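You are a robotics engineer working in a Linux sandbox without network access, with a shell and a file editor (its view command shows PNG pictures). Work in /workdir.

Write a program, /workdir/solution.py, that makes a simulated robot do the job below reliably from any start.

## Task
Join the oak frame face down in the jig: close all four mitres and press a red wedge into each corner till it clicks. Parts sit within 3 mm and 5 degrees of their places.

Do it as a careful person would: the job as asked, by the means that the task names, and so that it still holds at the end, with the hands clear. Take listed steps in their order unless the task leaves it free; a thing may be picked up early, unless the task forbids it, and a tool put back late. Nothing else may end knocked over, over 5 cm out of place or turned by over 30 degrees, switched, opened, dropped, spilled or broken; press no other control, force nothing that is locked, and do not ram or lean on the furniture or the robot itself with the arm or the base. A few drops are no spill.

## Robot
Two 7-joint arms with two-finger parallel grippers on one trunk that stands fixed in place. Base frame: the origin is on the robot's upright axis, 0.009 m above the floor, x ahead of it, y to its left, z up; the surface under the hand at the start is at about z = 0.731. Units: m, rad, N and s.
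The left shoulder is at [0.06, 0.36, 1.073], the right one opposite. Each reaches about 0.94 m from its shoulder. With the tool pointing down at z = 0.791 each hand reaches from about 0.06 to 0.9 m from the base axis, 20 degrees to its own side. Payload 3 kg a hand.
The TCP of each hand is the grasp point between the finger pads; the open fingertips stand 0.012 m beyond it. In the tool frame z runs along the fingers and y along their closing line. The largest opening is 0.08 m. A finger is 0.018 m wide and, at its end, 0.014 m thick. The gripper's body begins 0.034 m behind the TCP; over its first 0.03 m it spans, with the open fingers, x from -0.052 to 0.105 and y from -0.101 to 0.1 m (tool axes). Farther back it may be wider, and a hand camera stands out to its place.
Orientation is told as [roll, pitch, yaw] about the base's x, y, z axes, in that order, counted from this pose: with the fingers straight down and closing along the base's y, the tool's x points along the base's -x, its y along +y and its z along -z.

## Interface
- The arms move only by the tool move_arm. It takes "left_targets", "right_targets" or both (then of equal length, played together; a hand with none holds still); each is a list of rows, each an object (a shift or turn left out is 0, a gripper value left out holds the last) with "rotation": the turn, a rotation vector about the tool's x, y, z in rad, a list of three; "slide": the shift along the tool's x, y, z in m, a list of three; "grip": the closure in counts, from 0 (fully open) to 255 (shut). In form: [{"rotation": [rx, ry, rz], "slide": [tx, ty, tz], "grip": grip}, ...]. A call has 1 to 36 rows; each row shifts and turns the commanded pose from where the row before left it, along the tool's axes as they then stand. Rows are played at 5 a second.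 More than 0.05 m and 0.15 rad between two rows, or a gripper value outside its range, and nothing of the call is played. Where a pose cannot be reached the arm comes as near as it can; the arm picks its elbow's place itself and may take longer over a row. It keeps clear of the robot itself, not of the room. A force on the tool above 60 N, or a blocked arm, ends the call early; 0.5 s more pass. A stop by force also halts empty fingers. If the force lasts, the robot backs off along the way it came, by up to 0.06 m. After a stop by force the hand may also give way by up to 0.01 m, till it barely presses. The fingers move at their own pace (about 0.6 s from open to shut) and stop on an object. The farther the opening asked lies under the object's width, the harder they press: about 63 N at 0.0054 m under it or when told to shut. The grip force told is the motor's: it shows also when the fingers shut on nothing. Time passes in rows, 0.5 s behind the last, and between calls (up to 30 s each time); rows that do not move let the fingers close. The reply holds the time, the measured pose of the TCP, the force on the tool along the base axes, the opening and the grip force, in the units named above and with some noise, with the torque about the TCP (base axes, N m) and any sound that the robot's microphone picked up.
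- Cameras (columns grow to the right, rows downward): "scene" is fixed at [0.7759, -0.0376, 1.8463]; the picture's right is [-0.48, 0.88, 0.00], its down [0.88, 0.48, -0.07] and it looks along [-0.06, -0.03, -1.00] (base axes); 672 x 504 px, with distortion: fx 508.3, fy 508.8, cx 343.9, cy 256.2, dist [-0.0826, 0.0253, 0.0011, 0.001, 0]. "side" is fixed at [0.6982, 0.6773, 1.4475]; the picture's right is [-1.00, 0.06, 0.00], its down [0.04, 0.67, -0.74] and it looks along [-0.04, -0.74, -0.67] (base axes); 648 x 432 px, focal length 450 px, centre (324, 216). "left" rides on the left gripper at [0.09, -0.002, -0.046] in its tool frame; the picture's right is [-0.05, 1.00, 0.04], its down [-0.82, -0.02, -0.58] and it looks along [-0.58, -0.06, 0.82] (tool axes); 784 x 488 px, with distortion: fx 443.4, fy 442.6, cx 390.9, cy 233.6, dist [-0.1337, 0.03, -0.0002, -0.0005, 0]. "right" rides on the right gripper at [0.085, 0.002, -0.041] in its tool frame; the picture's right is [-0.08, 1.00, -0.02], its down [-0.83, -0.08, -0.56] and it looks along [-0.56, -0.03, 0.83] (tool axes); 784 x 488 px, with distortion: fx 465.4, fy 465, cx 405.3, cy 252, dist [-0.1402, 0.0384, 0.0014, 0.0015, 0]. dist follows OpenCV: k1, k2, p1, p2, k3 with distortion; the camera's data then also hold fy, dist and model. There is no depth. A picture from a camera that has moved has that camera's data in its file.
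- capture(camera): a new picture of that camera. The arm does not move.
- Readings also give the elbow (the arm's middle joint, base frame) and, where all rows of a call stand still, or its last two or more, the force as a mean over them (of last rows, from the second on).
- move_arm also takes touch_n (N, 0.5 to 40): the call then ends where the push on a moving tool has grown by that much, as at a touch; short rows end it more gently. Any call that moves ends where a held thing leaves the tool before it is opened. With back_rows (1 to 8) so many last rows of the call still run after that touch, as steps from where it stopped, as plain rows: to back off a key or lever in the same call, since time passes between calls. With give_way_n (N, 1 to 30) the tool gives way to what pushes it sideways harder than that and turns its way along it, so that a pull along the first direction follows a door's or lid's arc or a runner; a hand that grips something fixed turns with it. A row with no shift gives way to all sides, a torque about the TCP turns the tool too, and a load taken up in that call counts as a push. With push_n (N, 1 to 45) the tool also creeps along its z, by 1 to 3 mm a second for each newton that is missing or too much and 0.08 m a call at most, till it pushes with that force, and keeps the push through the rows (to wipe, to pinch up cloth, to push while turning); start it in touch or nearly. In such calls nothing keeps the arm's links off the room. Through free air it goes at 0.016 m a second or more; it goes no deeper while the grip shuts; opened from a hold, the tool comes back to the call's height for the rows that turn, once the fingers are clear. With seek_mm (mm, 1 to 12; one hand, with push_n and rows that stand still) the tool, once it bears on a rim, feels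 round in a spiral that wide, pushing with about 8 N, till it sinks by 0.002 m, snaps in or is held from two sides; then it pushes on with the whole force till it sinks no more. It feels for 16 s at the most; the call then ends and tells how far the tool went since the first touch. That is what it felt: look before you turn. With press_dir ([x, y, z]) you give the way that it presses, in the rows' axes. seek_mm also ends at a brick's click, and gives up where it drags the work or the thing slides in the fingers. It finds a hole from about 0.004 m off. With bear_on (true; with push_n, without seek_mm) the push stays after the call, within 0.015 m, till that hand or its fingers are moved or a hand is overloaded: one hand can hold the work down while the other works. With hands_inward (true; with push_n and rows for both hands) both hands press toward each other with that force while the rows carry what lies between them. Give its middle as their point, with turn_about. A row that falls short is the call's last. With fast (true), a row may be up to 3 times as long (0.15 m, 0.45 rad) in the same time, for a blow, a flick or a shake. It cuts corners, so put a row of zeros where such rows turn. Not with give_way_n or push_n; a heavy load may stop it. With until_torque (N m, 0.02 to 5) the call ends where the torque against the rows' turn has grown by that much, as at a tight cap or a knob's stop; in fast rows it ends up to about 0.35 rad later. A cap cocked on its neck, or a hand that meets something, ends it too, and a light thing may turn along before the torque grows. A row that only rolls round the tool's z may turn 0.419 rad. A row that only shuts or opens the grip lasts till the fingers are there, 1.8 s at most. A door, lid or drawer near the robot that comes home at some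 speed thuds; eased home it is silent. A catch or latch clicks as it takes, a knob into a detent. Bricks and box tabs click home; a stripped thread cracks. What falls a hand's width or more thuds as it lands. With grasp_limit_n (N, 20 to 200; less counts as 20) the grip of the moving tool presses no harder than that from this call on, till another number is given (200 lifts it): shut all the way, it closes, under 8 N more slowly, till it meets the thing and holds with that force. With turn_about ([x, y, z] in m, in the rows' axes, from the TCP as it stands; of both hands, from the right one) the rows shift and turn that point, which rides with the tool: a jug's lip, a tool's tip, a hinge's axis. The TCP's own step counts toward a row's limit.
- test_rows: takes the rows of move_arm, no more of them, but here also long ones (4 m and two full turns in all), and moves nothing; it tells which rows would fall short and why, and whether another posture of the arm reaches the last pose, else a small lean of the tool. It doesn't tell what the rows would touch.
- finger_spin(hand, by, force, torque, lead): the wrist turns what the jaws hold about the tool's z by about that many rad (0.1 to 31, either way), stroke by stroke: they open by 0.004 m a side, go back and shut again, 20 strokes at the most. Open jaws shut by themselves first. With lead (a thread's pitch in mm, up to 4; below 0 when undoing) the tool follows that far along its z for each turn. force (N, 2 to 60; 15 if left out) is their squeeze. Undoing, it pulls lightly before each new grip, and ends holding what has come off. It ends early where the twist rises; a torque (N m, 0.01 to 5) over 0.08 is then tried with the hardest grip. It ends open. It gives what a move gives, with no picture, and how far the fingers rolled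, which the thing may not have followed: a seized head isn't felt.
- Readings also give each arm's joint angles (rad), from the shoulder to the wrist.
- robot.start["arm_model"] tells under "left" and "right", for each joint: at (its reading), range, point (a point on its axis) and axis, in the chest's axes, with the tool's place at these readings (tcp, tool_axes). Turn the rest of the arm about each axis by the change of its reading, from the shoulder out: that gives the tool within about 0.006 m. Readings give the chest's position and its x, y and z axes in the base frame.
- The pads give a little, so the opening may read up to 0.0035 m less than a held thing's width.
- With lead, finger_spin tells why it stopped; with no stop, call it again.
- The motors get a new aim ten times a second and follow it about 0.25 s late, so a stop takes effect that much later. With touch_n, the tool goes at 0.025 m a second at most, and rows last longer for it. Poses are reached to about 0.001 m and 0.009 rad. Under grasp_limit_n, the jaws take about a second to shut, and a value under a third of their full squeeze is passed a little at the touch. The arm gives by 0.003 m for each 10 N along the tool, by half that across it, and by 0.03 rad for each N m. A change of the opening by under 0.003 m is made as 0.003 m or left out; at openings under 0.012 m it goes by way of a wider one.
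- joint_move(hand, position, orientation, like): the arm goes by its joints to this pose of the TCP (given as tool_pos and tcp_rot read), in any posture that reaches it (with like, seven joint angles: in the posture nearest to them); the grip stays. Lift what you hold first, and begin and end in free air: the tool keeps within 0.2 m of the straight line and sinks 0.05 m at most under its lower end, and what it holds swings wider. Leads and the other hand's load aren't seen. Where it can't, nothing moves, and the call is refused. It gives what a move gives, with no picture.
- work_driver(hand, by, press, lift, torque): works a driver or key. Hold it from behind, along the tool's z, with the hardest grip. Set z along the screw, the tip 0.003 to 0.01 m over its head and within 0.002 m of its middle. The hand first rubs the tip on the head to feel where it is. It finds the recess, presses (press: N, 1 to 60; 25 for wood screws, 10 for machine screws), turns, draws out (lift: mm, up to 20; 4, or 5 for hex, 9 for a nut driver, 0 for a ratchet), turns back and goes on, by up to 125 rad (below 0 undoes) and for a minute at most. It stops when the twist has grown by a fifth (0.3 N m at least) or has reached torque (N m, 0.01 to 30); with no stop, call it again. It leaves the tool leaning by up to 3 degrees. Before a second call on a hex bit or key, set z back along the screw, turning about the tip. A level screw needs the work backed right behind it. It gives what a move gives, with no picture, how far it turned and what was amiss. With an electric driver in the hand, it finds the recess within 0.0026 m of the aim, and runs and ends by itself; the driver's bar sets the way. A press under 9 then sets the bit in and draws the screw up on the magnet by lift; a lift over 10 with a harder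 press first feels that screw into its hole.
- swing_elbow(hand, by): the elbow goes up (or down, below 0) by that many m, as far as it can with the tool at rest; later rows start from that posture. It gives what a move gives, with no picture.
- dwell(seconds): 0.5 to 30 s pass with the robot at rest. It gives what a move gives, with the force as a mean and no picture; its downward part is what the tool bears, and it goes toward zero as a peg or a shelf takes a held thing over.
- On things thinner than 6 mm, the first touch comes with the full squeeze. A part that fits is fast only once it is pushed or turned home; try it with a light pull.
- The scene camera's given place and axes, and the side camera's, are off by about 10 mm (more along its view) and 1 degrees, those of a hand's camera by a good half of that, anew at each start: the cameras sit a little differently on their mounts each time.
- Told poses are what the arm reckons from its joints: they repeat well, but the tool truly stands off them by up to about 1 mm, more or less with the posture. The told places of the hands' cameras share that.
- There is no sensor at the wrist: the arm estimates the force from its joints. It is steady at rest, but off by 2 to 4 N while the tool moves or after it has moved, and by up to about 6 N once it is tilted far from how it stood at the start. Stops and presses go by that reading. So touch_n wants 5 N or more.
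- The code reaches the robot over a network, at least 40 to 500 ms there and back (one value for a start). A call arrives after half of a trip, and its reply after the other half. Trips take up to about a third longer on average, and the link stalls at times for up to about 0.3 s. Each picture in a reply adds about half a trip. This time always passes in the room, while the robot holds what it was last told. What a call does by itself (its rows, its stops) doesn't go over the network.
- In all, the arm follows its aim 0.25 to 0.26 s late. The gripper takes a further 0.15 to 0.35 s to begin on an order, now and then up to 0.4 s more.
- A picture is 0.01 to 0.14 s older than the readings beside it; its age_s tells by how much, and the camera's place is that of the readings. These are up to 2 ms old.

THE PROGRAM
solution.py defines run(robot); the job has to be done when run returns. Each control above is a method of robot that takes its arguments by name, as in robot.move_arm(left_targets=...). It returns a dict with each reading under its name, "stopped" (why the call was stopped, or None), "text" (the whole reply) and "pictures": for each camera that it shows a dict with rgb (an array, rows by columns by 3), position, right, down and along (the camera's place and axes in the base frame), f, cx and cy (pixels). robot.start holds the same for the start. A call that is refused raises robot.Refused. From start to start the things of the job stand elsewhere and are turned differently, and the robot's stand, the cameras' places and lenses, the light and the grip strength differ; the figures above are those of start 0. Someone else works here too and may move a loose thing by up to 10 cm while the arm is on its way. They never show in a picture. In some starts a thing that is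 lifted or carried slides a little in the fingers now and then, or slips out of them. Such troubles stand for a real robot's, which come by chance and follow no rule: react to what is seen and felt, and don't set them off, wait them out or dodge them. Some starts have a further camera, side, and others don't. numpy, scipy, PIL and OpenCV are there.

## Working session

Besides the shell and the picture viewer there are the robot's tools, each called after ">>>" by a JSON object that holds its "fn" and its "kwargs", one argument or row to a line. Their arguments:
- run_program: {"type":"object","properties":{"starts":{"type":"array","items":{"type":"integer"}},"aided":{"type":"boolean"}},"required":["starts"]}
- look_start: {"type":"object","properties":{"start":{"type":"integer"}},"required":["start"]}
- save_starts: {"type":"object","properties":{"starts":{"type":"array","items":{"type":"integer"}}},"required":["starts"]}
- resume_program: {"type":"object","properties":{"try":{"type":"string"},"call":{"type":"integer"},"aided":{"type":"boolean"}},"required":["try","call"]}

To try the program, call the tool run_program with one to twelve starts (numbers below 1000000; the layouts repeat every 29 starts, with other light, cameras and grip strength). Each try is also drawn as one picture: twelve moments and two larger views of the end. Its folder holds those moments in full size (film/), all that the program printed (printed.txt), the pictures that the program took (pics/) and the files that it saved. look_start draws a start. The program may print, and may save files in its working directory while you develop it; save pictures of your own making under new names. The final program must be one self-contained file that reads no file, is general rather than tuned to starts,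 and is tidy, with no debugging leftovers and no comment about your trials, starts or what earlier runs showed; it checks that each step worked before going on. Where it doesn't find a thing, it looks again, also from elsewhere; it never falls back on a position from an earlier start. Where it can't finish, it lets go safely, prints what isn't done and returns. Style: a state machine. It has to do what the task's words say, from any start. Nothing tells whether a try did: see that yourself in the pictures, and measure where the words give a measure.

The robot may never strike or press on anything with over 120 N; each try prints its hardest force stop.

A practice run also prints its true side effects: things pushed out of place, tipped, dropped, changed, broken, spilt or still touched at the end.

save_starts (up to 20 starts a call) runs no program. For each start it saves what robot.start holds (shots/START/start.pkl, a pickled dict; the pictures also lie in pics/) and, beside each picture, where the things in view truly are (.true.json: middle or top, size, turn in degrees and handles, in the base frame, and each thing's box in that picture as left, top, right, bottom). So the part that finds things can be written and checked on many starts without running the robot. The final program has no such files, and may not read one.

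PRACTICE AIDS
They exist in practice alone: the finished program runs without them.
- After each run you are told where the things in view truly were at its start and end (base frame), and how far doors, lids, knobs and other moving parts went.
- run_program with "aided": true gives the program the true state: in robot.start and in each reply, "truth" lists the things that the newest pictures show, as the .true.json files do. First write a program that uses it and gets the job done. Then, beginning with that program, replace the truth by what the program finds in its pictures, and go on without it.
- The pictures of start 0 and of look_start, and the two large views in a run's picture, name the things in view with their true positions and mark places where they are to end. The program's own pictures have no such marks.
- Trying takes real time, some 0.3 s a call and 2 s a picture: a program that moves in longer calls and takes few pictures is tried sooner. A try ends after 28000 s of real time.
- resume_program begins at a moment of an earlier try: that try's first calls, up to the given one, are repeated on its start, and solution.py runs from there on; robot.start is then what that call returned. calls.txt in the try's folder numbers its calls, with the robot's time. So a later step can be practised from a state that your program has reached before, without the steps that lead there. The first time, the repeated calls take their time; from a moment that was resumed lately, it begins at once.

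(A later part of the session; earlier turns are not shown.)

View /workdir/runs/037_start3001/film.png

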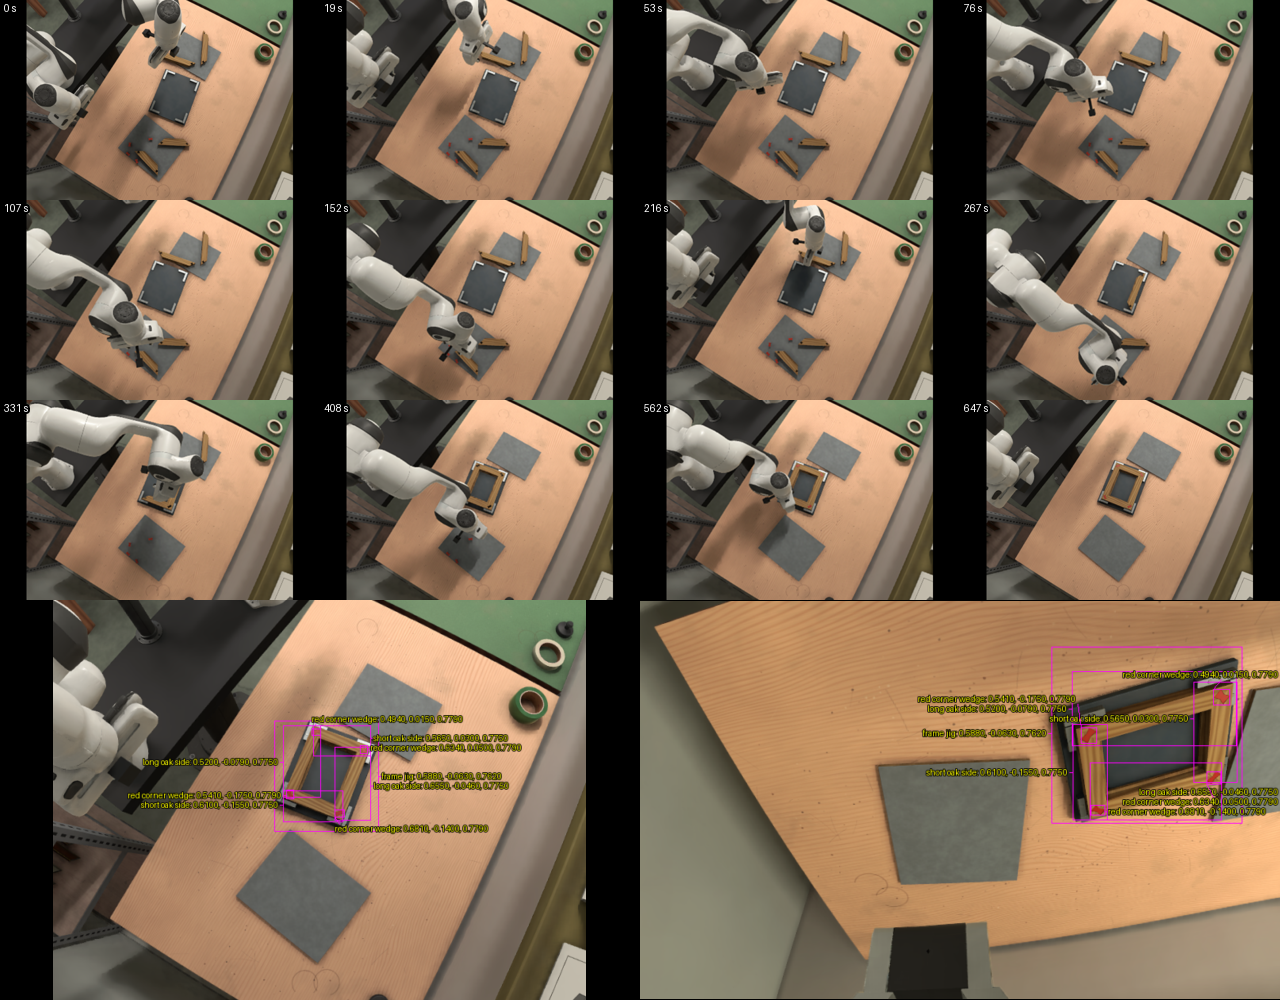

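View /workdir/runs/037_start3009/film.png

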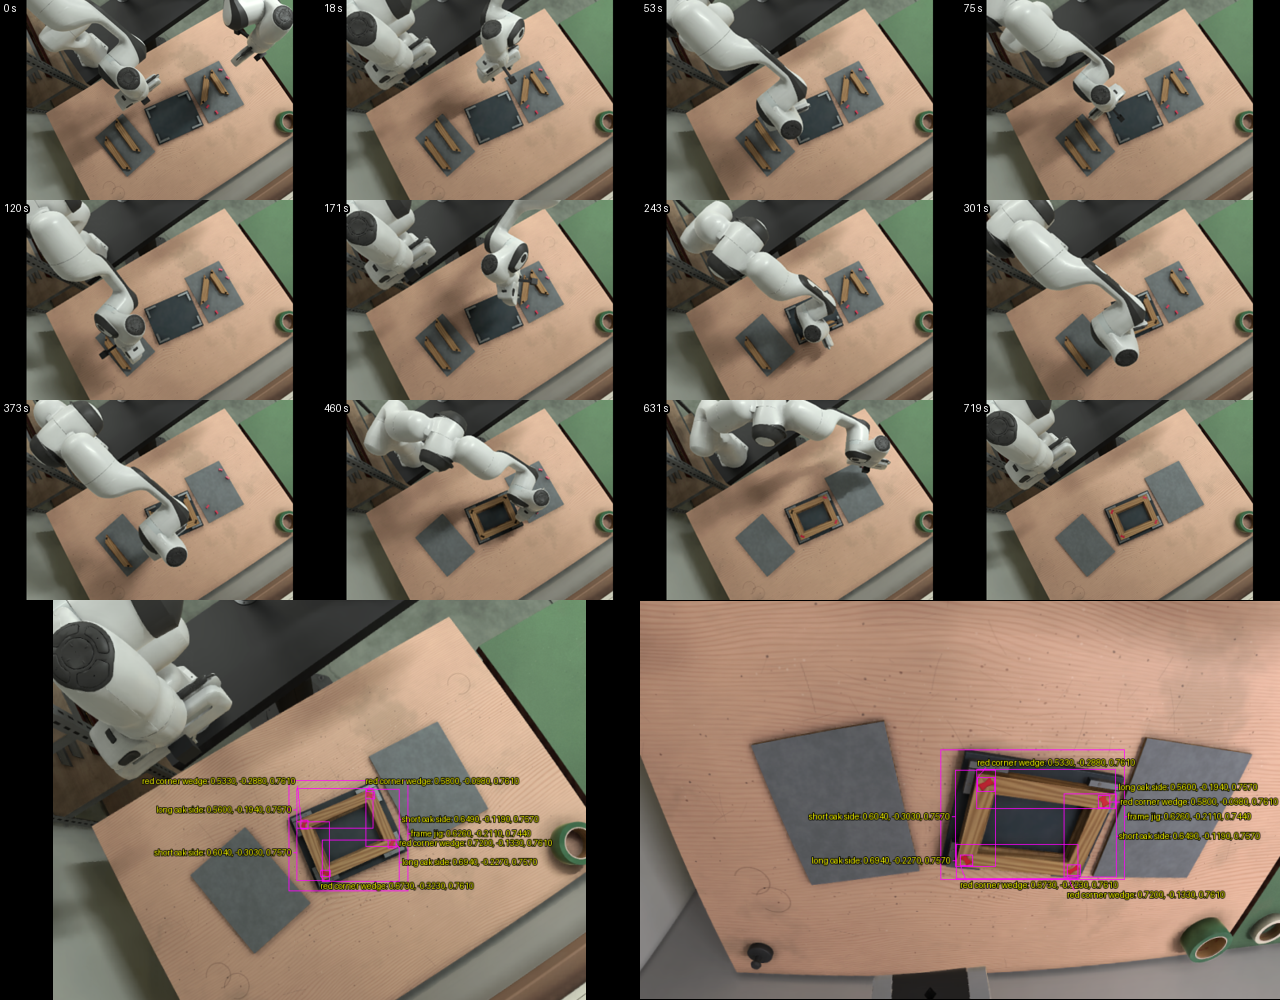

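```bash
cd /workdir && sed -n 900,1330p solution.py
```

```text
    return Pose(point - R @ [edge, 0, TIP], R)


def upright(part):
    return part.pose.R[2, 2] >= (0.7 if part.shape is WEDGE else 0.965)


def quarter_turns(side):
    """By how many quarter turns a side is rolled from face down, and by what angle more."""
    roll = np.arctan2(-side.pose.R[2, 1], side.pose.R[2, 2])
    quarters = round(roll / (np.pi / 2))
    return quarters, roll - quarters * np.pi / 2


def side_grips(side):
    """Ways to hold a side from above, as cost, tool pose in its frame and width. Best with an end in sight.
    A side that leans far may be taken askew; the jaws then pull it straight."""
    quarters, excess = quarter_turns(side)
    crest, width = CRESTS[quarters]
    for askew, yaw, lean, shift, depth in itertools.product(
            (0, 0.25 * np.sign(excess)) if abs(excess) > 0.27 else (0,), (0, np.pi),
            (0, 0.14, -0.14, 0.28, -0.28, 0.43, -0.43), np.array([0, 15, -15, 30, -30, 48, -48]) * MM, (11, 7.5)):
        R = attitude(yaw) @ turn(Y * lean)
        tip = (attitude(yaw)[:, 0] * shift - Z * depth * MM) * side.scale + Z * 9 * MM * abs(np.sin(lean))
        cost = 12 * abs(askew) + 5 * abs(lean) + abs(side.shape.half[0] - 0.075 - shift) / 0.05 + (11 - depth) / 3
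        stance = Pose(crest * side.scale, turn(X * (quarters * np.pi / 2 + askew)))
        yield cost, stance @ Pose(tip - TIP * R[:, 2], R), width * side.scale


def can_share(first, second):
    """Whether two grips can hold a side at once: back to back, and farther apart unless the hands face each other."""
    tips, palms = ((first(Z * z) - second(Z * z))[0] * np.sign(first.R[0, 0]) for z in (TIP, -0.05))
    facing = first.R[:, 2] @ second.R[:, 2] < -0.6
    return first.R[0, 0] * second.R[0, 0] < 0 and tips > 0.05 and palms > (0.04 if facing else 0.11)


def wedge_grips(wedge):
    """Ways to hold a wedge by two upright faces, as cost, tool pose in its frame and width. Best by its ends."""
    down = -wedge.pose.R[2]
    for closing in (X, -X, Y, -Y, Z, -Z):
        if abs(closing @ down) > 0.3:
            continue
        along = unit(down - closing * (closing @ down))
        shifts = (0, 4, -4, 12.5, -12.5) if closing[1] and abs(down[2]) > 0.95 else (0, 4, -4)
        for lean, short, shift in itertools.product(np.radians([0, 10, -10, 20, -20, 28, -28, 38, 46]),
                                                    (-1.3, 0, 1.5, 3.2), shifts):
            if lean and abs(shift) > 4:
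                continue
            R = np.column_stack([np.cross(closing, along), closing, along]) @ turn(Y * lean)
            cost = 5 * abs(lean) + (short + 1.3) ** 2 / 6 + abs(shift) / 5 + 1 - abs(closing[0])
            cost += LOOSE * (abs(shift) > 4)
            yield cost, Pose(R @ [shift * MM, 0, -short * MM - TIP], R), 2 * abs(closing) @ wedge.half


def landings(part, pose, tilts=()):
    """Where to let go of a part so that it comes to lie at a pose, as cost and pose. Tilted, it settles by itself."""
    twins = [Pose(R=turn(Z * yaw)) for yaw in ((0, np.pi) if part.shape is WEDGE else (0,))]
    up, ways = pose.R[2].round(), []
    for tilt in (0 * X, *(tilt for tilt in tilts if not tilt @ up)):
        edge = part.half * (np.cross(unit(tilt), up) - up)
        ways += [(8 * np.sqrt(norm(tilt)), pose @ Pose(edge, turn(tilt)) @ Pose(-edge) @ twin) for twin in twins]
    return ways


class Ground:
    """The table's height and a map of where it is bare; anywhere else a board may lie on it."""

    CELL = 1.5 * MM

    def __init__(self, height):
        self.height = height
        ahead, across = np.arange(0.2, 1.15, self.CELL), np.arange(-0.75, 0.75, self.CELL)
        self.points = lattice(ahead, across, [height + BOARD])[:, :, 0]
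        self.votes = np.zeros(self.points.shape[:2])

    def add(self, view):
        colour, seen = view.from_above(self.points)
        wooden = np.sign(cv2.medianBlur(warmth(colour), 5) - view.arm.wood)
        self.votes += seen * wooden / norm(self.points - view.pose.p) ** 4

    def holds(self, points):
        cells = np.round((points[:, :2] - self.points[0, 0, :2]) / self.CELL).astype(int)
        covered = self.votes[tuple(np.clip(cells, 0, np.array(self.votes.shape) - 1).T)] <= 0
        return points[:, 2] < self.height + np.where(covered, BOARD, MM)


@dataclass(eq=False)
class Place:
    """Where a part belongs in the jig, the part that is there, whether it is home, and the tries to settle it.
    Of a wedge also: whether it went straight in, and whether it has been felt to rest on its catch."""
    shape: Shape
    middle: tuple
    yaw: float
    part: Thing = None
    home: bool = False
    tries: int = 0
    straight_in: bool = False
    on_catch: bool = False

    @property
    def upside_down(self):
        return self.part.pose.R[2, 2] < 0

    def pose(self, jig):
        return jig.pose @ Pose(np.array(self.middle) * MM * jig.scale, turn(Z * self.yaw))


Hold = namedtuple("Hold", "cost arm grip width play")


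@dataclass
class Carry:
    """A plan: an arm takes a part with a grip, its fingers at these gaps before and after, and brings it to a goal.
    A goal in the air comes with the other arm's onward plan."""
    arm: Arm
    part: Thing
    grip: Pose
    width: float
    gaps: tuple
    goal: Pose
    cost: float
    onward: "Carry" = None


class Bench:
    """What is known of the table, the jig and the parts, and the ways in which the arms can get at them."""

    def __init__(self, arms, ground):
        self.arms, self.ground, self.jig = arms, ground, None
        self.seats = [Place(LONG, (0, -67, 11), 0), Place(LONG, (0, 67, 11), np.pi),
                      Place(SHORT, (92, 0, 11), np.pi / 2), Place(SHORT, (-92, 0, 11), -np.pi / 2)]
        self.pockets = [Place(WEDGE, (95 * x, 70 * y, 22), heading([x, -y])) for x in (1, -1) for y in (1, -1)]
        self.loose, self.laid_wedges, self.tried_grips = [], [], []

    def others(self, part=None):
        seated = [seat.part for seat in self.seats if seat.part]
        return [thing for thing in (self.jig, *self.loose, *seated) if thing is not part]

    def wedges(self):
        started = [pocket.part for pocket in self.pockets if pocket.part]
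        return [part for part in self.loose if part.shape is WEDGE] + started

    def move_jig(self, jig):
        """Take a new measurement of the jig, which looks the same from both ends. What lies in it goes with it."""
        if self.jig and jig.pose.R[:, 0] @ self.jig.pose.R[:, 0] < 0:
            jig = jig.at(jig.pose @ Pose(R=turn(Z * np.pi)))
        for place in self.seats + self.pockets:
            place.part = place.part and place.part.at(jig.pose @ self.jig.pose.inverse() @ place.part.pose)
        self.jig = jig

    def pocket_of(self, part):
        """The pocket in a closed mitre that a part has entered, or None."""
        for pocket in self.pockets if part.shape is WEDGE else ():
            mouth = pocket.pose(self.jig).p
            entered = norm((part.pose.p - mouth)[:2]) < 3 * MM and 1.5 * MM < mouth[2] - part.foot < 0.017
            if entered and all(seat.part for seat in self.next_to(pocket)):
                return pocket
        return None

    def next_to(self, place):
        """The two pockets at a seat's ends, or the two seats that meet at a pocket."""
        return [other for other in (self.seats if place in self.pockets else self.pockets)
                if np.dot(place.middle[:2], other.middle[:2]) > 0]

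    def locked(self, seat):
        return any(pocket.home for pocket in self.next_to(seat))

    def distance(self, point):
        return min(norm(point - arm.shoulder) for arm in self.arms)

    def riders(self, thing):
        """The loose parts that lie on a thing."""
        return [part for part in self.loose
                if part.foot > thing.foot + 4 * MM and thing.holds(part.edges - Z * 5 * MM).any()]

    def oriented(self, wedge):
        """A wedge looks the same either way up: take it to lie as it was laid there, or else the handiest way."""
        laid = [pose for pose in self.laid_wedges if norm(pose.p - wedge.pose.p) < 0.02]
        top = laid[-1].R[:, 2] if laid else Z - 0.2 * unit(wedge.pose.p)
        return wedge if wedge.pose.R[:, 2] @ top > 0 else wedge.at(wedge.pose @ FLIP)

    def adopt(self, part):
        """Take note of a part, if it is new: as loose, or as started in a pocket."""
        part = self.oriented(part) if part.shape is WEDGE else part
        pocket = self.pocket_of(part)
        if pocket and not pocket.part:
            pocket.part, pocket.straight_in, pocket.on_catch = part, False, False
        elif not pocket and not any(overlap(part, other) for other in self.others(self.jig)):
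            self.loose.append(part)

    def missing(self, *shapes):
        """Whether a part of one of these shapes has still to be found."""
        empty = [place.shape for place in self.seats + self.pockets if not place.part]
        return any(empty.count(shape) > [part.shape for part in self.loose].count(shape) for shape in shapes)

    def free(self, points, part=None):
        return not any(thing.holds(points).any() for thing in (self.ground, *self.others(part)))

    def play(self, part, pose, grip, width):
        """The room that each finger has beside a part at a pose; 0 where the hand does not fit."""
        for play in (5 * MM, 3.2 * MM, 2 * MM):
            points = (pose @ grip)(hand_points(width + 2 * play, play))
            if points[:, 2].min() > part.at(pose).foot + MM and self.free(points, part):
                return play
        return 0

    @staticmethod
    def strain(arm, tool, steepest=1.0):
        """How awkward a tool pose is for an arm; infinite out of reach, or if the tool leans more than that."""
        slack = arm.slack(tool) if -tool.R[2, 2] > np.cos(steepest) else -1
        return max(0, 1 - slack / 0.024) + 2 * max(0, -arm.side * tool.p[1]) if slack > 0 else np.inf

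    def retries(self, tool):
        """How often a grip like this has been tried before."""
        return sum(norm(tool.p - old.p) < 0.01 and abs(tool.R[:, 1] @ old.R[:, 1]) > 0.9 for old in self.tried_grips)

    def holds_on(self, part):
        """The ways to take hold of a part where it lies, the best grips first."""
        grips = wedge_grips(part) if part.shape is WEDGE else side_grips(part)
        for cost, grip, width in sorted(grips, key=lambda grip: grip[0]):
            able = [arm for arm in self.arms if self.strain(arm, part.pose @ grip) < np.inf]
            if able and (play := self.play(part, part.pose, grip, width)):
                yield from (Hold(cost, arm, grip, width, play) for arm in able)

    def can_lift(self, part):
        return any(self.holds_on(part))

    def plan_carry(self, part, holds, goals, steepest=1.0):
        """The easiest way to bring a part to one of the goals, with the tool leaning no more than that; or None."""
        least, plan = np.inf, None
        for cost, arm, grip, width, before in itertools.takewhile(lambda hold: hold.cost < least, holds):
            tool = part.pose @ grip
            cost += 3 * self.retries(tool) + self.strain(arm, tool, steepest) + 7 * MM / before - 1.4
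            for extra, goal in goals if cost < least else ():
                total = cost + extra + self.strain(arm, goal @ grip, steepest)
                after = self.play(part, goal, grip, width) if total < least else 0
                if after and (total := total + 7 * MM / after - 1.4) < least:
                    gaps = width + 2 * before, width + 2 * after
                    least, plan = total, Carry(arm, part, grip, width, gaps, goal, total)
        return plan

    def plan_fit(self, part, place):
        """A way to bring a part to its place. A wedge is only started in its pocket; a far side may be rolled in."""
        pose = place.pose(self.jig)
        if part.shape is WEDGE:
            if any(norm(other.pose.p - pose.p) < 0.022 for other in self.loose):
                return None
            started = pose.moved(Z * (part.half[2] - 3.5 * MM))
            firm = itertools.takewhile(lambda hold: hold.cost < LOOSE, self.holds_on(part))
            return self.plan_carry(part, firm, landings(part, started), steepest=0.52)
        if self.free(part.at(pose.moved(Z * 3 * MM)).place(part.shape.points * [0.9, 0.8, 1]), part):
            tilts = [-X * tilt for tilt in (0.06, 0.12, 0.2, 0.28)]
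            return self.plan_carry(part, self.holds_on(part), landings(part, pose, tilts))
        return None

    def spare_poses(self, part, count=32):
        """Poses on the bare table with room round them for a part, those between the arms first."""
        nearest = self.jig.pose.p[0] - 0.3
        spots = box(nearest + np.arange(0.03, 0.4, 0.03), np.arange(-0.39, 0.4, 0.03), [self.ground.height])
        wide = np.maximum(part.half + 0.025, 0.045)
        area = box(np.arange(-wide[0], wide[0], 6 * MM), np.arange(-wide[1], wide[1], 6 * MM), [3 * MM])
        body = box(*[np.linspace(-0.11, 0.11, 15)] * 2, [0.02]) if part.shape is WEDGE else area[:0]
        spots = sorted(spots, key=lambda spot: norm(spot[:2] - (0.5, 0)) + 0.25 * (not self.free(spot + body, part)))
        yaws = np.radians([90, -90, 0, 180, 45, -45, 135, -135])
        poses = (Pose(spot, turn(Z * yaw)) for spot in spots for yaw in yaws)
        roomy = (pose for pose in poses if pose(area)[:, 0].min() > nearest and self.free(pose(area), part))
        return list(itertools.islice(roomy, count))

    def plan_aside(self, part, place):
        """A way to lay a part on the bare table such that it can go on to a place."""
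        if part.shape is WEDGE:
            return self.plan_righting(part)
        quarters, _ = quarter_turns(part)
        if quarters and (plan := self.plan_turning(part)):
            return plan
        holds, R = list(self.holds_on(part)), turn(-X * quarters * np.pi / 2)
        onward = (self.plan_turning,) if quarters else (self.plan_fit, place)
        for spot in self.spare_poses(part) if holds else ():
            pose = spot @ Pose(Z * (abs(R[2]) @ part.half), R)
            plan = self.plan_carry(part, holds, landings(part, pose))
            if plan and (place.shape is not part.shape or self.when_at(part, pose, *onward)):
                return plan
        return None

    def plan_turning(self, side):
        """A way to turn a side face down: one hand holds it out, the other takes it over and lays it aside."""
        goals = [(0.02 * rank, spot.moved(Z * side.half[2])) for rank, spot in enumerate(self.spare_poses(side))]
        seconds = sorted(side_grips(side.at(Pose())), key=lambda grip: grip[0])
        holds = sorted(self.holds_on(side),
                       key=lambda hold: (self.retries(side.pose @ hold.grip), hold.cost + 7 * MM / hold.play))
        for (cost, giver, grip, width, play), (_, second, second_width) in itertools.product(holds, seconds):
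            taker = next(arm for arm in self.arms if arm is not giver)
            if can_share(grip, second) and (meeting := self.meeting_pose((giver, grip), (taker, second))):
                takeover = Hold(0, taker, second, second_width, 5 * MM)
                if onward := self.when_at(side, meeting, self.plan_carry, [takeover], goals, 2):
                    return Carry(giver, side, grip, width, (width + 2 * play, width + 0.02), meeting, cost, onward)
        return None

    def meeting_pose(self, *holds):
        """A pose between the arms at which they can hold a part together with these grips; or None."""
        middle = [max(0.5, self.jig.pose.p[0] - 0.16), 0, self.ground.height + 0.17]
        across = unit(sum(-arm.side * grip.R[:, 2] for arm, grip in holds))
        along = unit(X - across * across[0])
        for spin in np.radians([0, 180, 30, -30, 150, -150, 60, -60, 120, -120, 90, -90]):
            pose = Pose(middle, turn(Y * spin) @ [along, across, np.cross(along, across)])
            if all(arm.slack(pose @ grip) > 0.03 and (pose @ grip).R[2, 2] < 0.3 for arm, grip in holds):
                return pose
        return None

    def plan_righting(self, wedge):
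        """A way to lay a wedge on the bare table: upright, or else such that it can be tipped nearer to upright.
        One that lies on something else is taken off it in any case."""
        @lru_cache(None)
        def leads_on(pose, rank):
            return rank == 0 or riding or self.when_at(wedge, pose, plan, rank)

        def plan(wedge, ranks):
            holds = list(self.holds_on(wedge))
            for rank in range(ranks if holds else 0):
                for pose in (pose for pose in poses[rank] if pose.R[2] @ wedge.pose.R[2] > -0.3):
                    on_end = abs(pose.R[2, 0]) > 0.5
                    carry = self.plan_carry(wedge, holds, landings(wedge, pose, () if on_end else tilts))
                    if carry and leads_on(pose, rank):
                        return carry
            return None

        spots = self.spare_poses(wedge, 64)
        poses = [[spot @ Pose(Z * (abs(R[2]) @ wedge.half), R) for spot in spots for R in ways] for ways in WAYS_UP]
        tilts = [axis * tilt for axis in (X, -X, Y, -Y) for tilt in (0.2, 0.4)]
        riding = any(wedge in self.riders(thing) for thing in self.others(wedge))
        return plan(wedge, len(poses))

    @staticmethod
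    def when_at(part, pose, question, *details):
        """The answer to a question about a part, were it at another pose."""
        true_pose, part.pose = part.pose, pose
        answer = question(part, *details)
        part.pose = true_pose
        return answer

    def plan_touch(self, part, *points):
        """An arm and its poses that put the shut fingertips on these points of a part's upper face; or None."""
        arms = sorted(self.arms, key=lambda arm: norm(points[0] - arm.aim.p))
        for lean, arm in itertools.product(LEANS, arms):
            for yaw in yaw_and_lean(arm.aim.R)[0] + np.array(sorted(range(-11, 13), key=abs)) * np.pi / 12:
                poses = [fingertips_at(point, attitude(yaw) @ turn(Y * lean)) for point in points]
                if all(arm.slack(pose) > 4 * MM and self.free(pose(hand_points(0, 2 * MM)) + Z * 2 * MM, part)
                       for pose in poses):
                    return arm, poses
        return None

    def plan_push(self, part, shift, offset=np.zeros(3)):
        """An arm and its two poses that push a part by a shift, or a good stretch of it, with the shut fingertips."""
        way, square = unit(shift), np.radians([0, 180, 90, -90])
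        marks = np.linspace(-4 * MM, norm(shift), 3 + int(norm(shift) / 0.008))
        for askew, height, lean, yaw in itertools.product((0, 0.25, -0.25, 0.5, -0.5), (0, 0.4), LEANS, square):
            R = attitude(heading(way) + yaw + askew) @ turn(Y * lean)
            inside, back = fingertips_at(part.pose.p + offset + Z * height * part.half[2], R), 0.128
            for step in 0.064 / 2 ** np.arange(10):
                back += step if part.holds(inside(FINGERTIPS) - way * back).any() else -step
            for arm in self.arms:
                poses = list(itertools.takewhile(
                    lambda pose: arm.slack(pose, 0.14) > -5 * MM and self.free(pose(hand_points(0, 2 * MM)), part),
                    (inside.moved(way * (mark - back)) for mark in marks)))
                if poses and marks[len(poses) - 1] >= min(marks[-1], 0.012):
                    return arm, poses[0], poses[-1]
        return None

    def plan_shove(self, part):
        """A push that brings a part that cannot be gripped to where it can; or None."""
        turns = np.radians([90, -90, 0, 180, 60, -60, 120, -120, 30, -30, 150, -150])
        for share, bearing, distance in itertools.product((0, 0.5, -0.5), turns, (0.02, 0.04, 0.06, 0.09, 0.12, 0.16)):
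            way, across, _ = turn(Z * (heading(part.pose.R[:, 0]) + bearing)).T
            clear = all(self.free(part.edges + Z * 3 * MM + way * far, part)
                        for far in np.linspace(0.2, 1.2, 12) * distance)
            if clear and self.when_at(part, part.pose.moved(way * 0.8 * distance), self.can_lift):
                if push := self.plan_push(part, way * distance, across * share * np.ptp(part.corners @ across) / 2):
                    return push
        return None


# ---------------------------------------------------------------- the job

ROUGH_TABLE = 0.74
HEADROOM = 0.062
HOVER = 0.055
MOST_SETBACKS, MOST_SEARCHES, MOST_PRESSES, MOST_STEPS = 20, 4, 3, 80
CALIBRATION_VIEWS = [(-2.3, 0, 0.2), (-1.6, 0.3, 0.3), (-0.8, 0.6, 0.28), (-0.8, 0, 0.19), (0, 0.3, 0.34),
                     (0.8, 0.6, 0.19), (0.8, 0, 0.28), (1.6, 0.4, 0.3), (2.3, 0, 0.2)]  # roll, tilt, distance
PRESSES = (15, 24, 31, 37, 42, 47, 52, 56, 59)
LOOKOUTS = [(0.04, 0.28), (0.18, 0.32), (-0.14, 0.32), (-0.16, 0.05), (0.16, 0.05), (0.04, 0.45)]  # from the jig


class Job:
    """The state machine. A state is a method that does one step, checks it and returns the next state."""

    def __init__(self, robot):
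        self.robot = robot
        self.arms = [Arm(robot, "left"), Arm(robot, "right")]
        self.table = ROUGH_TABLE
        self.bench = self.rough_jig = self.focus = None
        self.place = self.mouth = self.carry = self.push = None
        self.holding = False
        self.setbacks = self.searches = self.steps = 0

    def run(self):
        state = self.find_jig
        while state:
            try:
                state = state()
            except (Setback, self.robot.Refused, ValueError, IndexError, cv2.error) as trouble:
                print(f"{state.__name__}: {trouble}")
                self.setbacks += 1
                state = None if state == self.leave else self.recover if self.setbacks < MOST_SETBACKS else self.leave
        undone = self.undone()
        print("Not done: " + "; ".join(undone) if undone else "The frame is joined and all four wedges are home.")

    def undone(self):
        if not self.bench:
            return ["the jig was not found, so nothing was joined"]
        return [f"the {place.shape.name} at {place.middle[:2]} mm in the jig"
                for place in self.bench.seats + self.bench.pockets if not place.home]

    # ---- moving and looking

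    def go(self, arm, goal):
        """Bring a hand to a pose or above it, with the other arm out of the way."""
        for other in self.arms:
            if other is not arm:
                self.cross(other, other.rest)
        self.cross(arm, goal)
```

```bash
cd /workdir && sed -n 1330,1620p solution.py
```

```text
        self.cross(arm, goal)

    def cross(self, arm, goal):
        """Travel just high enough for the hand and its load to clear what lies on the table."""
        points = hand_points(OPEN, 0)
        if self.holding and arm is self.carry.arm:
            points = np.vstack([points, self.carry.part.at(self.carry.grip.inverse()).corners])
        lowest = min((points @ pose.R[2]).min() for pose in [arm.aim, *arm.path(goal, 0.05, 0.2)])
        level = self.table + HEADROOM - lowest
        if arm.aim.p[2] < level - 2 * MM and not arm.move(arm.aim.moved(Z * (level - arm.aim.p[2]))):
            raise arm.halt()
        arm.travel(goal.moved(Z * max(0, level - goal.p[2])))

    def look_at(self, target, distance, base=0.0, along=None, prefer=None):
        """Pictures of a target from above: one, or two from places a base apart. They are taken from farther off,
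        or by the hand that is not preferred, only where that is needed. None if no hand gets there."""
        def awkwardness(choice):
            arm, far, pose = choice
            camera = pose.R @ arm.mount.R
            askew = 0 if along is None else 1 - abs(camera[:, 0] @ along)
            roll = abs(arm.posture(pose)[2] - arm.posture(arm.aim)[2])
            effort = 2 * np.arccos(-camera[2, 2]) + 2 * askew + 0.15 * roll + norm(pose.p - arm.aim.p)
            return prefer not in (None, arm), far, effort

        choices = [(arm, far, arm.viewpoint(target, distance + far, yaw, tilt)) for arm in self.arms
                   for far in (0, 0.08) for yaw in np.arange(16) * np.pi / 8 for tilt in (-0.1, 0.2, 0.5, 0.8)]
        for arm, _, pose in sorted(choices, key=awkwardness):
            step = pose.R @ arm.mount.R @ [0.45, 0.22, 0] * base
            poses = [pose.moved(step), pose.moved(-step)] if base else [pose]
            if all(arm.slack(pose) > 0.012 and pose.p[2] > self.table + HEADROOM + TIP for pose in poses):
                return [self.look_from(arm, pose) for pose in poses]
        return []

    def look_from(self, arm, pose):
        self.go(arm, pose)
        view = arm.look()
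        if self.bench:
            self.bench.ground.add(view)
        return view

    def lower(self, arm, *poses):
        """Come down through poses, the last part of the way by touch. Gives how far above the last one it ended."""
        if not arm.move(Pose([*poses[0].p[:2], poses[-1].p[2] + 0.026], poses[0].R)):
            raise arm.halt()
        arm.move(*poses, step=2.5 * MM, touch_n=8)
        return arm.tool.p[2] - poses[-1].p[2]

    def take_hold(self, carry, tool):
        """Shut the fingers on a part, for which they were to be at a tool pose."""
        arm, closing = carry.arm, carry.grip.R[:, 1]
        shortfall = carry.grip.R @ (tool.local(arm.tool.p) * (X + Z))
        carry.grip = carry.grip.moved(shortfall, np.cross(closing, nearest_axis(closing)))
        arm.grip(0)
        if not -4.5 * MM < arm.gap - carry.width < 1.5 * MM:
            arm.grip(max(carry.gaps[0], arm.gap + 5 * MM))
            arm.move(arm.aim @ Pose(-Z * 0.03), step=0.01)
            raise Setback(f"the fingers missed the {carry.part.shape.name}")
        self.carry, self.holding = carry, True

    def ease_out(self):
        arm = self.carry.arm
        arm.move(arm.aim.moved(Z * 0.024), step=2.5 * MM, touch_n=15)

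    def let_go(self):
        arm = self.carry.arm
        arm.grip(self.carry.gaps[1])
        self.holding = False
        arm.move(arm.aim.moved(Z * 0.03), step=0.01)

    def point_at(self, part, *points):
        """Bring shut fingertips above the first of some points on a part. Gives the arm and its pose for each."""
        touch = self.bench.plan_touch(part, *points)
        if not touch:
            raise Setback(f"no hand can press on the {part.shape.name}")
        arm, poses = touch
        if arm.aim.differs(poses[0], 0.06, 0.2):
            self.go(arm, poses[0])
        arm.move(poses[0].moved(Z * 0.022), gap=0, rest=2)
        return arm, *poses

    def press(self, part, point, forces):
        """Press on a part with one force after another, easing off any pull to the side. True if it clicked."""
        arm, pose = self.point_at(part, point)
        clicks, idle = arm.clicks, arm.force
        arm.move(pose.moved(-Z * 0.012), step=2 * MM, touch_n=8)
        for force in forces:
            deeper = arm.aim.moved((arm.force - idle - Z * force) * GIVE)
            if arm.clicks > clicks or not arm.move(deeper, step=1.5 * MM, rest=2):
                break
        arm.move(arm.tool, pose.moved(Z * 0.03), step=0.008)
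        return arm.clicks > clicks

    def stands_proud(self, pocket):
        """Feel, lightly, whether the wedge in a pocket rests on its catch, a little above the wood beside it."""
        bench = self.bench
        mouth = pocket.pose(bench.jig).p
        wall = min((seat.part.place(RABBET_WALL) for seat in bench.next_to(pocket)), key=bench.distance)
        arm, on_wood, on_wedge = self.point_at(pocket.part, mouth + unit(wall - mouth) * 0.032, mouth)
        clicks = arm.clicks
        arm.move(on_wood.moved(-Z * 0.012), step=2 * MM, touch_n=8)
        arm.move(arm.tool.moved(-Z * 2 * MM), rest=2)
        wood = arm.tool.p[2]
        arm.move(on_wood.moved(Z * 0.016), on_wedge.moved(Z * 0.016), step=0.01, rest=1)
        arm.move(Pose([*on_wedge.p[:2], wood - 1.3 * MM], on_wedge.R), step=1.5 * MM, rest=2, touch_n=10)
        height = arm.tool.p[2] - wood
        arm.move(on_wedge.moved(Z * 0.03), step=0.01)
        pocket.home = arm.clicks > clicks
        return height > 0.5 * MM

    def nudge(self, arm, start, end):
        """Push with the shut fingertips from one pose to another, stopping at anything that resists."""
        self.go(arm, start)
        arm.grip(0)
        if self.lower(arm, start) < 2 * MM:
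            arm.move(end, step=2.5 * MM, touch_n=9)
        back = arm.aim.moved(unit(start.p - end.p) * 3 * MM)
        arm.move(back, back.moved(Z * 0.04), step=0.01)

    # ---- measuring

    def seek_wedge(self, spot):
        """Look from close by for a wedge at a spot."""
        views = self.look_at(spot, 0.17, 0.08)
        if views and (wedge := find_wedge(views, spot, self.bench.jig.scale)):
            self.bench.adopt(wedge)

    def seek_side(self, bar):
        """Look from close by for a side along a bar, and for wedges that stick in it."""
        views = self.look_at(bar.p, 0.27, 0.1, bar.R[:, 0])
        side = views and find_side(views, bar, self.table, self.bench.jig.scale)
        if side and np.mean([view.shows(view.project(side.edges)) for view in views]) > 0.7:
            for part in (side, *wedges_in(side)):
                self.bench.adopt(part)

    def scan(self, view):
        """Follow up whatever in a view may be a missing part; after fruitless searches, fainter signs too."""
        bench = self.bench
        for bar in oak_bars(view, self.table + 0.018, bench.others(bench.jig), least=0.5 - 0.09 * self.searches):
            if bench.missing(LONG, SHORT):
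                side = find_side([view], bar, self.table, bench.jig.scale)
                self.seek_side(side.pose if side else bar)
        for blob in red_blobs(view, self.table + 0.015, least=0.7 - 0.06 * self.searches):
            ray = view.hit(middle_of(blob), self.table + np.linspace(0, 0.05, 12)[:, None])
            if bench.missing(WEDGE) and all(norm(ray - wedge.pose.p).min() > 0.01 for wedge in bench.wedges()):
                self.seek_wedge(ray[4])

    def measure_jig(self, prefer=None):
        """Fit the jig anew and see which of its seats have a side in them, apart from those that a wedge locks."""
        bench = self.bench
        views = self.look_at(bench.jig.pose.p, 0.32, 0.13, bench.jig.pose.R[:, 0], prefer)
        if not views:
            raise Setback("no hand can look at the jig")
        doubt, others = spread(2, 2, 0.05, 1), bench.others(bench.jig)
        jig = fit(bench.jig, views, doubt, others)
        if jig.support < 0.58 and (found := find_jig(views, self.table, MM)):
            jig = best([jig, fit(bench.jig.at(found.pose), views, doubt, others)])
        if jig.support < 0.35:
            self.rough_jig = None
            raise Setback("the jig is not where it was")
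        shift = norm(jig.pose.p - bench.jig.pose.p)
        bench.move_jig(jig)
        if shift > 0.025:
            raise Setback("the jig has been moved")
        for seat in itertools.filterfalse(bench.locked, bench.seats):
            self.measure_seat(seat)
        for wedge in list(filter(bench.pocket_of, bench.loose)):
            bench.loose.remove(wedge)
            bench.adopt(wedge)

    def measure_seat(self, seat):
        """See in the jig's latest views whether a side is home in a seat, or nearly so."""
        bench, views = self.bench, self.bench.jig.views
        due = Thing(seat.shape, seat.pose(bench.jig), bench.jig.scale)
        side = fit(due, views, spread(0.7, 0.3, 0.01, 0.4), bench.others(seat.part), search=False)
        askew = fit(due, views, spread(2, 4, 1.5, 1), bench.others(seat.part))
        side = askew if askew.support > side.support + 0.14 else side
        there, offsets = is_oak(side), side.corners - due.corners
        seat.home = there and norm(offsets).max() < 1.8 * MM
        near = there and norm(offsets).max() < 0.012 and (offsets @ due.pose.R[:, 1]).min() > -3 * MM
        seat.part = due if seat.home else side if near and seat.tries < 2 else None
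        if seat.part:
            bench.loose = [part for part in bench.loose if not overlap(part, side)]
        for pocket in () if seat.part else bench.next_to(seat):
            pocket.part = None

    def measure_pocket(self, arm):
        """Fit the mouth of the pocket that is to be filled, from close by, and see that it is empty."""
        due = Thing(POCKET, self.place.pose(self.bench.jig), self.bench.jig.scale)
        views = self.look_at(due.pose.p, 0.16, 0.08, prefer=arm)
        self.mouth = fit(due, views, spread(0.8, 0.5, 0.01, 0.5)) if views else due
        if self.mouth.support < 0.45 or is_red(self.mouth, views, CLEAR_RED):
            self.seek_wedge(due.pose.p)
            raise Setback("the pocket is covered or not where it should be")

    def update_grip(self, view):
        """See whether the load has slid in the fingers, and allow for it."""
        carry = self.carry
        held, view = carry.part.at(carry.grip.inverse()), view.within(carry.arm.tool)
        seen = fit(held, [view], spread(3, 2, 3, 0.3) * [1, 0.1, 1, 0.1, 1, 1, 0])
        slid = held.at(held.pose.moved((seen.pose.p - held.pose.p) * (X + Z), rotvec(seen.pose.R @ held.pose.R.T) * Y))
        if seen.support > 0.3 and norm(slid.corners - held.corners).max() > 1.2 * MM:
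            carry.grip = slid.pose.inverse()

    # ---- states

    def find_jig(self):
        """Find the jig roughly: with the fixed cameras, else with those on the hands."""
        for arm in self.arms:
            self.cross(arm, arm.rest)
        fixed = (View(self.robot.capture(camera=name)["pictures"][name])
                 for name in ("scene", "side") if name in self.robot.start["pictures"])
        moving = (view for x, y in itertools.product((0.7, 0.55), (0, 0.2, -0.2))
                  for view in self.look_at(np.array([x, y, self.table]), 0.42, along=Y))
        for view in itertools.chain(fixed, moving) if self.setbacks % 2 == 0 else moving:
            if jig := find_jig([view], self.table, 1.5 * MM):
                self.rough_jig, self.focus = jig.pose, jig.pose.p
                return self.fit_jig if self.bench else self.calibrate
        raise Setback("the jig is not in sight")

    def calibrate(self):
        """Settle how the cameras sit on the hands, and the table's height."""
        views, heights = [], []
        for arm in self.arms:
            middle = np.append(self.focus[:2] + (-0.15 - 0.02 * (self.setbacks % 3), 0.1 * arm.side), self.table)
            yaw = heading(middle - arm.shoulder) - arm.side * np.pi / 4
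            poses = [arm.viewpoint(middle, distance, yaw + roll, tilt) for roll, tilt, distance in CALIBRATION_VIEWS]
            own = [self.look_from(arm, pose) for pose in poses if arm.slack(pose) > 0]
            arm.wood, arm.brown = table_colour(own)
            arm.correction, height = calibrate(own, middle)
            views += own
            heights.append(height)
        self.table = np.mean(heights)
        self.bench = Bench(self.arms, Ground(self.table))
        for view in views:
            self.bench.ground.add(view)
        return self.fit_jig

    def fit_jig(self):
        """Measure the jig's place and size from close by."""
        views = self.look_at(np.append(self.rough_jig.p[:2], self.table), 0.35, 0.13, self.rough_jig.R[:, 0])
        jig = views and find_jig(views, self.table, MM)
        if not jig:
            self.rough_jig = None
            raise Setback("the jig is not where it seemed to be")
        self.bench.move_jig(jig)
        return self.survey

    def survey(self):
        """Look over the table, starting where the last trouble was, till every part is accounted for."""
        bench = self.bench
        drift = turn(Z * 2.4 * self.setbacks) @ X * 0.03
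        around = [bench.jig.pose.p + drift + (x, y * side, 0) for x, y in LOOKOUTS for side in (-1, 1)]
        for target in [self.focus] * (self.steps > 0) + around:
            if bench.missing(LONG, SHORT, WEDGE):
                for view in self.look_at(np.append(target[:2], self.table + 7 * MM), 0.4, along=Y):
                    self.scan(view)
        return self.choose

    def choose(self):
        """Decide on the next step. The sides come first. A wedge that is upside down sinks past its catch and only
        comes out with a side that is still free, so pressing waits for all four and begins with the most doubtful."""
        bench = self.bench
        self.steps += 1
        if self.steps > MOST_STEPS:
            return self.leave
        for self.place in bench.seats:
            if self.place.part and not self.place.home:
                return self.settle_side
        seats = [seat for seat in bench.seats if not seat.part]
        if not seats and (state := self.choose_way_out()):
            return state
        places = seats or [pocket for pocket in bench.pockets if not pocket.part]
        if places and self.searches < MOST_SEARCHES:
            if state := self.choose_part(places):
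                self.searches = 0
                return state
            self.searches += 1
            bench.loose.clear()
            raise Setback(f"no {places[0].shape.name} is in sight and within reach")
        started = [pocket for pocket in bench.pockets if pocket.part and not pocket.home and not pocket.upside_down]
        if seats or not started:
            return self.check_frame
        self.place = min(started, key=lambda pocket: (pocket.on_catch, -pocket.tries, pocket.straight_in))
        return self.press_wedge if self.place.on_catch else self.feel_wedge

    def choose_way_out(self):
        """Plan to lift out a side that carries an upside-down wedge with it, and as few others as may be."""
        bench = self.bench
        for seat in sorted(bench.seats, key=lambda seat: sum(bool(pocket.part) for pocket in bench.next_to(seat))):
            pockets = [pocket for pocket in bench.next_to(seat) if pocket.part]
            if any(pocket.upside_down for pocket in pockets) and not bench.locked(seat):
```

```bash
cd /workdir && sed -n 1620,1880p solution.py
```

```text
            if any(pocket.upside_down for pocket in pockets) and not bench.locked(seat):
                if carry := bench.plan_aside(seat.part, seat):
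                    change = carry.goal @ seat.part.pose.inverse()
                    bench.laid_wedges += [change @ pocket.part.pose for pocket in pockets]
                    bench.loose.append(seat.part)
                    seat.part, seat.home = None, False
                    self.carry, self.place = carry, None
                    return self.pick
        return None

    def choose_part(self, places):
        """Plan to fill one of the places, the farthest first and with the handiest part.
        Failing that, plan to bring a part into a better position."""
        def plans():
            yield from ((bench.plan_aside(part, places[0]), None) for part in awkward)
            for place, group in itertools.groupby(pairs, key=lambda pair: pair[1]):
                fits = filter(None, itertools.starmap(bench.plan_fit, group))
                yield min(fits, key=lambda carry: carry.cost, default=None), place
            yield from ((bench.plan_aside(*pair), None) for pair in pairs + on_jig)

        bench = self.bench
        places.sort(key=lambda place: -bench.distance(place.pose(bench.jig).p))
        parts = sorted(bench.loose,
                       key=lambda part: (norm(part.pose.p - self.focus) > 0.03, bench.distance(part.pose.p)))
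        pairs = [(part, place) for place in (places if any(seat.home for seat in bench.seats) else places[:1])
                 for part in parts if part.shape is place.shape and not bench.riders(part)]
        awkward = [rider for part in parts for rider in bench.riders(part)]
        awkward += [part for part in parts if part.shape is places[0].shape and not upright(part)]
        on_jig = [(part, places[0]) for part in bench.riders(bench.jig)]
        for self.carry, self.place in plans():
            if self.carry:
                return self.sight_place if self.place else self.pick
        for part in dict(pairs + on_jig):
            if not bench.can_lift(part) and (push := bench.plan_shove(part)):
                self.push = push
                bench.loose.remove(part)
                return self.shove
        return None

    def sight_place(self):
        """Measure the place with the hand that is to fill it, so that the hand's own errors cancel."""
        bench, carry, place = self.bench, self.carry, self.place
        before = place.pose(bench.jig)
        if carry.part.shape is WEDGE:
            self.measure_pocket(carry.arm)
        elif bench.jig.views[0].arm is not carry.arm:
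            self.measure_jig(carry.arm)
        if place.part or carry.part not in bench.loose or place.pose(bench.jig).differs(before, 5 * MM, 0.03):
            return self.choose
        carry.goal = before.inverse() @ carry.goal
        return self.pick

    def pick(self):
        """Measure a part once more from just above it, and take hold of it."""
        bench, carry = self.bench, self.carry
        arm, part = carry.arm, carry.part
        bench.loose.remove(part)
        bench.tried_grips.append(part.pose @ carry.grip)
        self.focus = part.pose.p
        views = part.views
        if not views or views[0].arm is not arm:
            views = self.look_at(part.pose.p, 0.17 + part.half[0], 0.09, part.pose.R[:, 0], arm) or views
        self.go(arm, (part.pose @ carry.grip).moved(Z * HOVER))
        arm.grip(carry.gaps[0])
        view = arm.look()
        carry.part = part = fit(part, [*views, view], spread(1, 1.5, 0.1, 0.5, 0.3 * MM / part.half[0]), bench.others())
        if fit(part, [view], spread(0.3, 0.3, 0.3, 0.3), bench.others(), search=False).support < 0.33:
            raise Setback(f"the {part.shape.name} is not where it was")
        tool = part.pose @ carry.grip
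        if self.lower(arm, tool.moved(unit(Z - tool.R[:, 1] * tool.R[2, 1]) * 0.015), tool) > 1.5 * MM:
            raise Setback(f"the fingers met something beside the {part.shape.name}")
        self.take_hold(carry, tool)
        if carry.onward:
            return self.hand_over
        if self.place is None:
            return self.lay_aside
        return self.start_wedge if part.shape is WEDGE else self.lay_side

    def bring(self, pose):
        """Carry the load to above a pose and see how it lies in the fingers."""
        carry = self.carry
        self.go(carry.arm, (pose @ carry.grip).moved(Z * 0.045))
        self.focus = pose.p
        view = carry.arm.look()
        if carry.arm.gap < carry.width - 5 * MM:
            raise Setback(f"the {carry.part.shape.name} slipped from the fingers")
        if carry.part.shape is not WEDGE:
            self.update_grip(view)
        return view

    def lay_side(self):
        """Lower a side into its seat, a little outside of it while it passes its neighbours' mitres.
        Then let go, and push it against the jig's bars with the inner finger."""
        bench, carry, seat = self.bench, self.carry, self.place
        goal = seat.pose(bench.jig) @ carry.goal
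        way = np.array([(0, -4, 17.5), (0, 0.4, 16), (0, 0.4, 7), (0, 0, 0)]) * MM * bench.jig.scale
        for shift in (0, 1, -1.5, 2):
            self.bring(goal)
            arm, tool = carry.arm, goal @ carry.grip
            if self.lower(arm, *(tool.moved(goal.R @ (offset + X * shift * MM)) for offset in way)) < 0.012:
                break
        else:
            raise Setback(f"the {seat.shape.name} does not go into its seat")
        arm.grip(min(carry.gaps[1], carry.width + 4 * MM + 0.016 * abs(goal.R[2, 1])))
        self.holding = False
        flat = seat.pose(bench.jig)
        pad = np.sort(flat.local(tool(box((-9 * MM, 9 * MM), (-arm.gap / 2, arm.gap / 2), [TIP])))[:, 1])[2]
        outward = -flat.R[:, 1] * (pad - 11 * MM * bench.jig.scale + 0.5 * MM)
        arm.move(tool, tool.moved(outward), step=2.5 * MM, touch_n=8)
        clear = Pose(arm.aim.p + flat.R @ [0, 2.5 * MM, 2 * MM], tool.R)
        arm.move(clear, clear.moved(Z * 0.043), step=0.008, gap=carry.gaps[1])
        seat.tries = 0
        self.measure_jig(arm)
        if not seat.part:
            raise Setback(f"the {seat.shape.name} does not lie true in its seat")
        return self.choose

    def settle_side(self):
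        """Bring home a side that is nearly in its seat: press down its high end, or push it out against the bars."""
        bench, seat, side = self.bench, self.place, self.place.part
        flat = seat.pose(bench.jig)
        ends = side.place(RABBET_WALL - Y * 5 * MM + np.outer((-0.6, 0.6), X) * side.shape.half)
        high = ends[ends[:, 2].argmax()]
        self.focus = side.pose.p
        seat.tries += 1
        if flat.local(high)[2] > side.half[2] + 1.5 * MM:
            self.press(side, high, (15, 15))
        elif push := bench.plan_push(side, -flat.R[:, 1] * (abs(flat.local(side.pose.p)[1]) + 0.7 * MM)):
            self.nudge(*push)
        self.measure_jig()
        return self.survey

    def start_wedge(self):
        """Set a wedge into the mouth of its pocket; if it lands on the rim, feel round for the mouth."""
        carry, arm, pocket = self.carry, self.carry.arm, self.place
        view = self.bring(self.mouth.pose @ carry.goal)
        mouth = fit(self.mouth, [*self.mouth.views, view], spread(0.5, 0.5, 0.01, 0.3), search=False)
        if fit(mouth, [view], spread(0.3, 0.3, 0.1, 0.3), search=False).support < 0.2:
            raise Setback("the pocket is not where it was")
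        tool = mouth.pose @ carry.goal @ carry.grip
        pocket.straight_in = self.lower(arm, tool) < 1.2 * MM
        if not pocket.straight_in:
            arm.move(rest=3, push_n=8, seek_mm=4, press_dir=(-tool.R[2]).tolist())
        if arm.tool.p[2] > tool.p[2] + 1.8 * MM:
            raise Setback("the wedge does not go into its pocket")
        self.let_go()
        pocket.part, pocket.tries, pocket.on_catch = carry.part.at(mouth.pose.moved(-Z * carry.part.half[2])), 0, False
        if not pocket.straight_in:
            self.measure_jig(arm)
        return self.feel_wedge if pocket.part else self.survey

    def feel_wedge(self):
        """Check that a started wedge rests on its catch. One that lies deeper is pressed at once.
        If that was in vain, or if several presses were, it is taken to be upside down."""
        pocket = self.place
        self.focus = pocket.pose(self.bench.jig).p
        pocket.on_catch = pocket.tries < MOST_PRESSES and self.stands_proud(pocket)
        if pocket.on_catch or pocket.home:
            return self.choose
        if not pocket.tries:
            return self.press_wedge
        pocket.part = pocket.part.at(pocket.part.pose @ FLIP)
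        self.bench.laid_wedges.append(pocket.part.pose)
        raise Setback("a wedge does not click and seems to be upside down")

    def press_wedge(self):
        """Press a started wedge down with the shut fingertips, harder each time, till it clicks."""
        pocket = self.place
        self.focus = pocket.pose(self.bench.jig).p
        pocket.home = self.press(pocket.part, self.focus, PRESSES if pocket.tries else PRESSES[:-2])
        pocket.tries, pocket.on_catch = pocket.tries + 1, False
        if pocket.home:
            return self.choose
        self.measure_jig()
        if pocket.part and is_red(pocket.part, self.look_at(pocket.part.pose.p, 0.2, 0.08)):
            return self.feel_wedge
        pocket.part = None
        raise Setback("a wedge did not click and is not seen in its pocket")

    def hand_over(self):
        """Pass a side that lay on its edge or face up to the other hand, which takes it by its back."""
        carry, onward = self.carry, self.carry.onward
        giver, taker = carry.arm, onward.arm
        self.ease_out()
        self.bring(carry.goal)
        tool = giver.tool @ carry.grip.inverse() @ onward.grip
        near = tool @ Pose(-Z * 0.03)
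        self.cross(taker, near.moved(Y * taker.side * 0.16))
        if not taker.move(near, gap=onward.gaps[0], rest=2) or giver.gap < carry.width - 5 * MM:
            raise Setback("the hands could not meet")
        taker.move(tool, step=2.5 * MM, touch_n=8)
        onward.part = onward.part.at(onward.goal)
        self.take_hold(onward, tool)
        giver.grip(carry.gaps[1])
        clear = giver.aim @ Pose(-Z * 0.04)
        giver.move(clear, clear.moved(Y * giver.side * 0.16))
        return self.lay_aside

    def lay_aside(self):
        """Ease the load out from where it lies and put it down on the bare table, to be taken up anew."""
        carry = self.carry
        self.ease_out()
        self.bring(carry.goal)
        self.lower(carry.arm, carry.goal @ carry.grip)
        self.let_go()
        if carry.part.shape is WEDGE:
            self.bench.laid_wedges.append(carry.goal)
            self.seek_wedge(carry.goal.p)
        else:
            self.seek_side(carry.goal)
            self.measure_jig()
        return self.survey

    def shove(self):
        """Push a part that cannot be gripped into the open."""
        self.focus = self.push[-1].p
        self.nudge(*self.push)
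        self.setbacks += 1
        return self.survey

    def check_frame(self):
        """A last look: four sides in their seats and a wedge in each corner."""
        bench = self.bench
        self.measure_jig()
        for pocket in bench.pockets:
            pocket.home = pocket.home and (is_red(pocket.part, bench.jig.views)
                                           or is_red(pocket.part, self.look_at(pocket.part.pose.p, 0.2, 0.08)))
        for seat in filter(bench.locked, bench.seats):
            self.measure_seat(seat)
        return self.leave

    def recover(self):
        """Put back what is held, lift the hands, and take stock again."""
        if self.holding:
            carry, self.focus = self.carry, self.carry.arm.tool.p
            carry.arm.grip(0)
            if carry.arm.gap > 4 * MM:
                self.bring(carry.part.pose)
                self.lower(carry.arm, carry.part.pose @ carry.grip)
            carry.gaps = carry.gaps[::-1]
            self.let_go()
        if not (self.rough_jig and self.bench and self.bench.jig):
            return self.find_jig
        self.measure_jig()
        return self.survey

    def leave(self):
        """Set down what is still held and take both hands away."""
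        if self.holding:
            arm = self.carry.arm
            arm.move(Pose([*arm.aim.p[:2], self.table + TIP], arm.aim.R), step=3 * MM, touch_n=8)
            self.let_go()
        for arm in sorted(self.arms, key=lambda arm: arm.aim.p[2]):
            self.cross(arm, arm.rest)
        return None


def run(robot):
    Job(robot).run()
```

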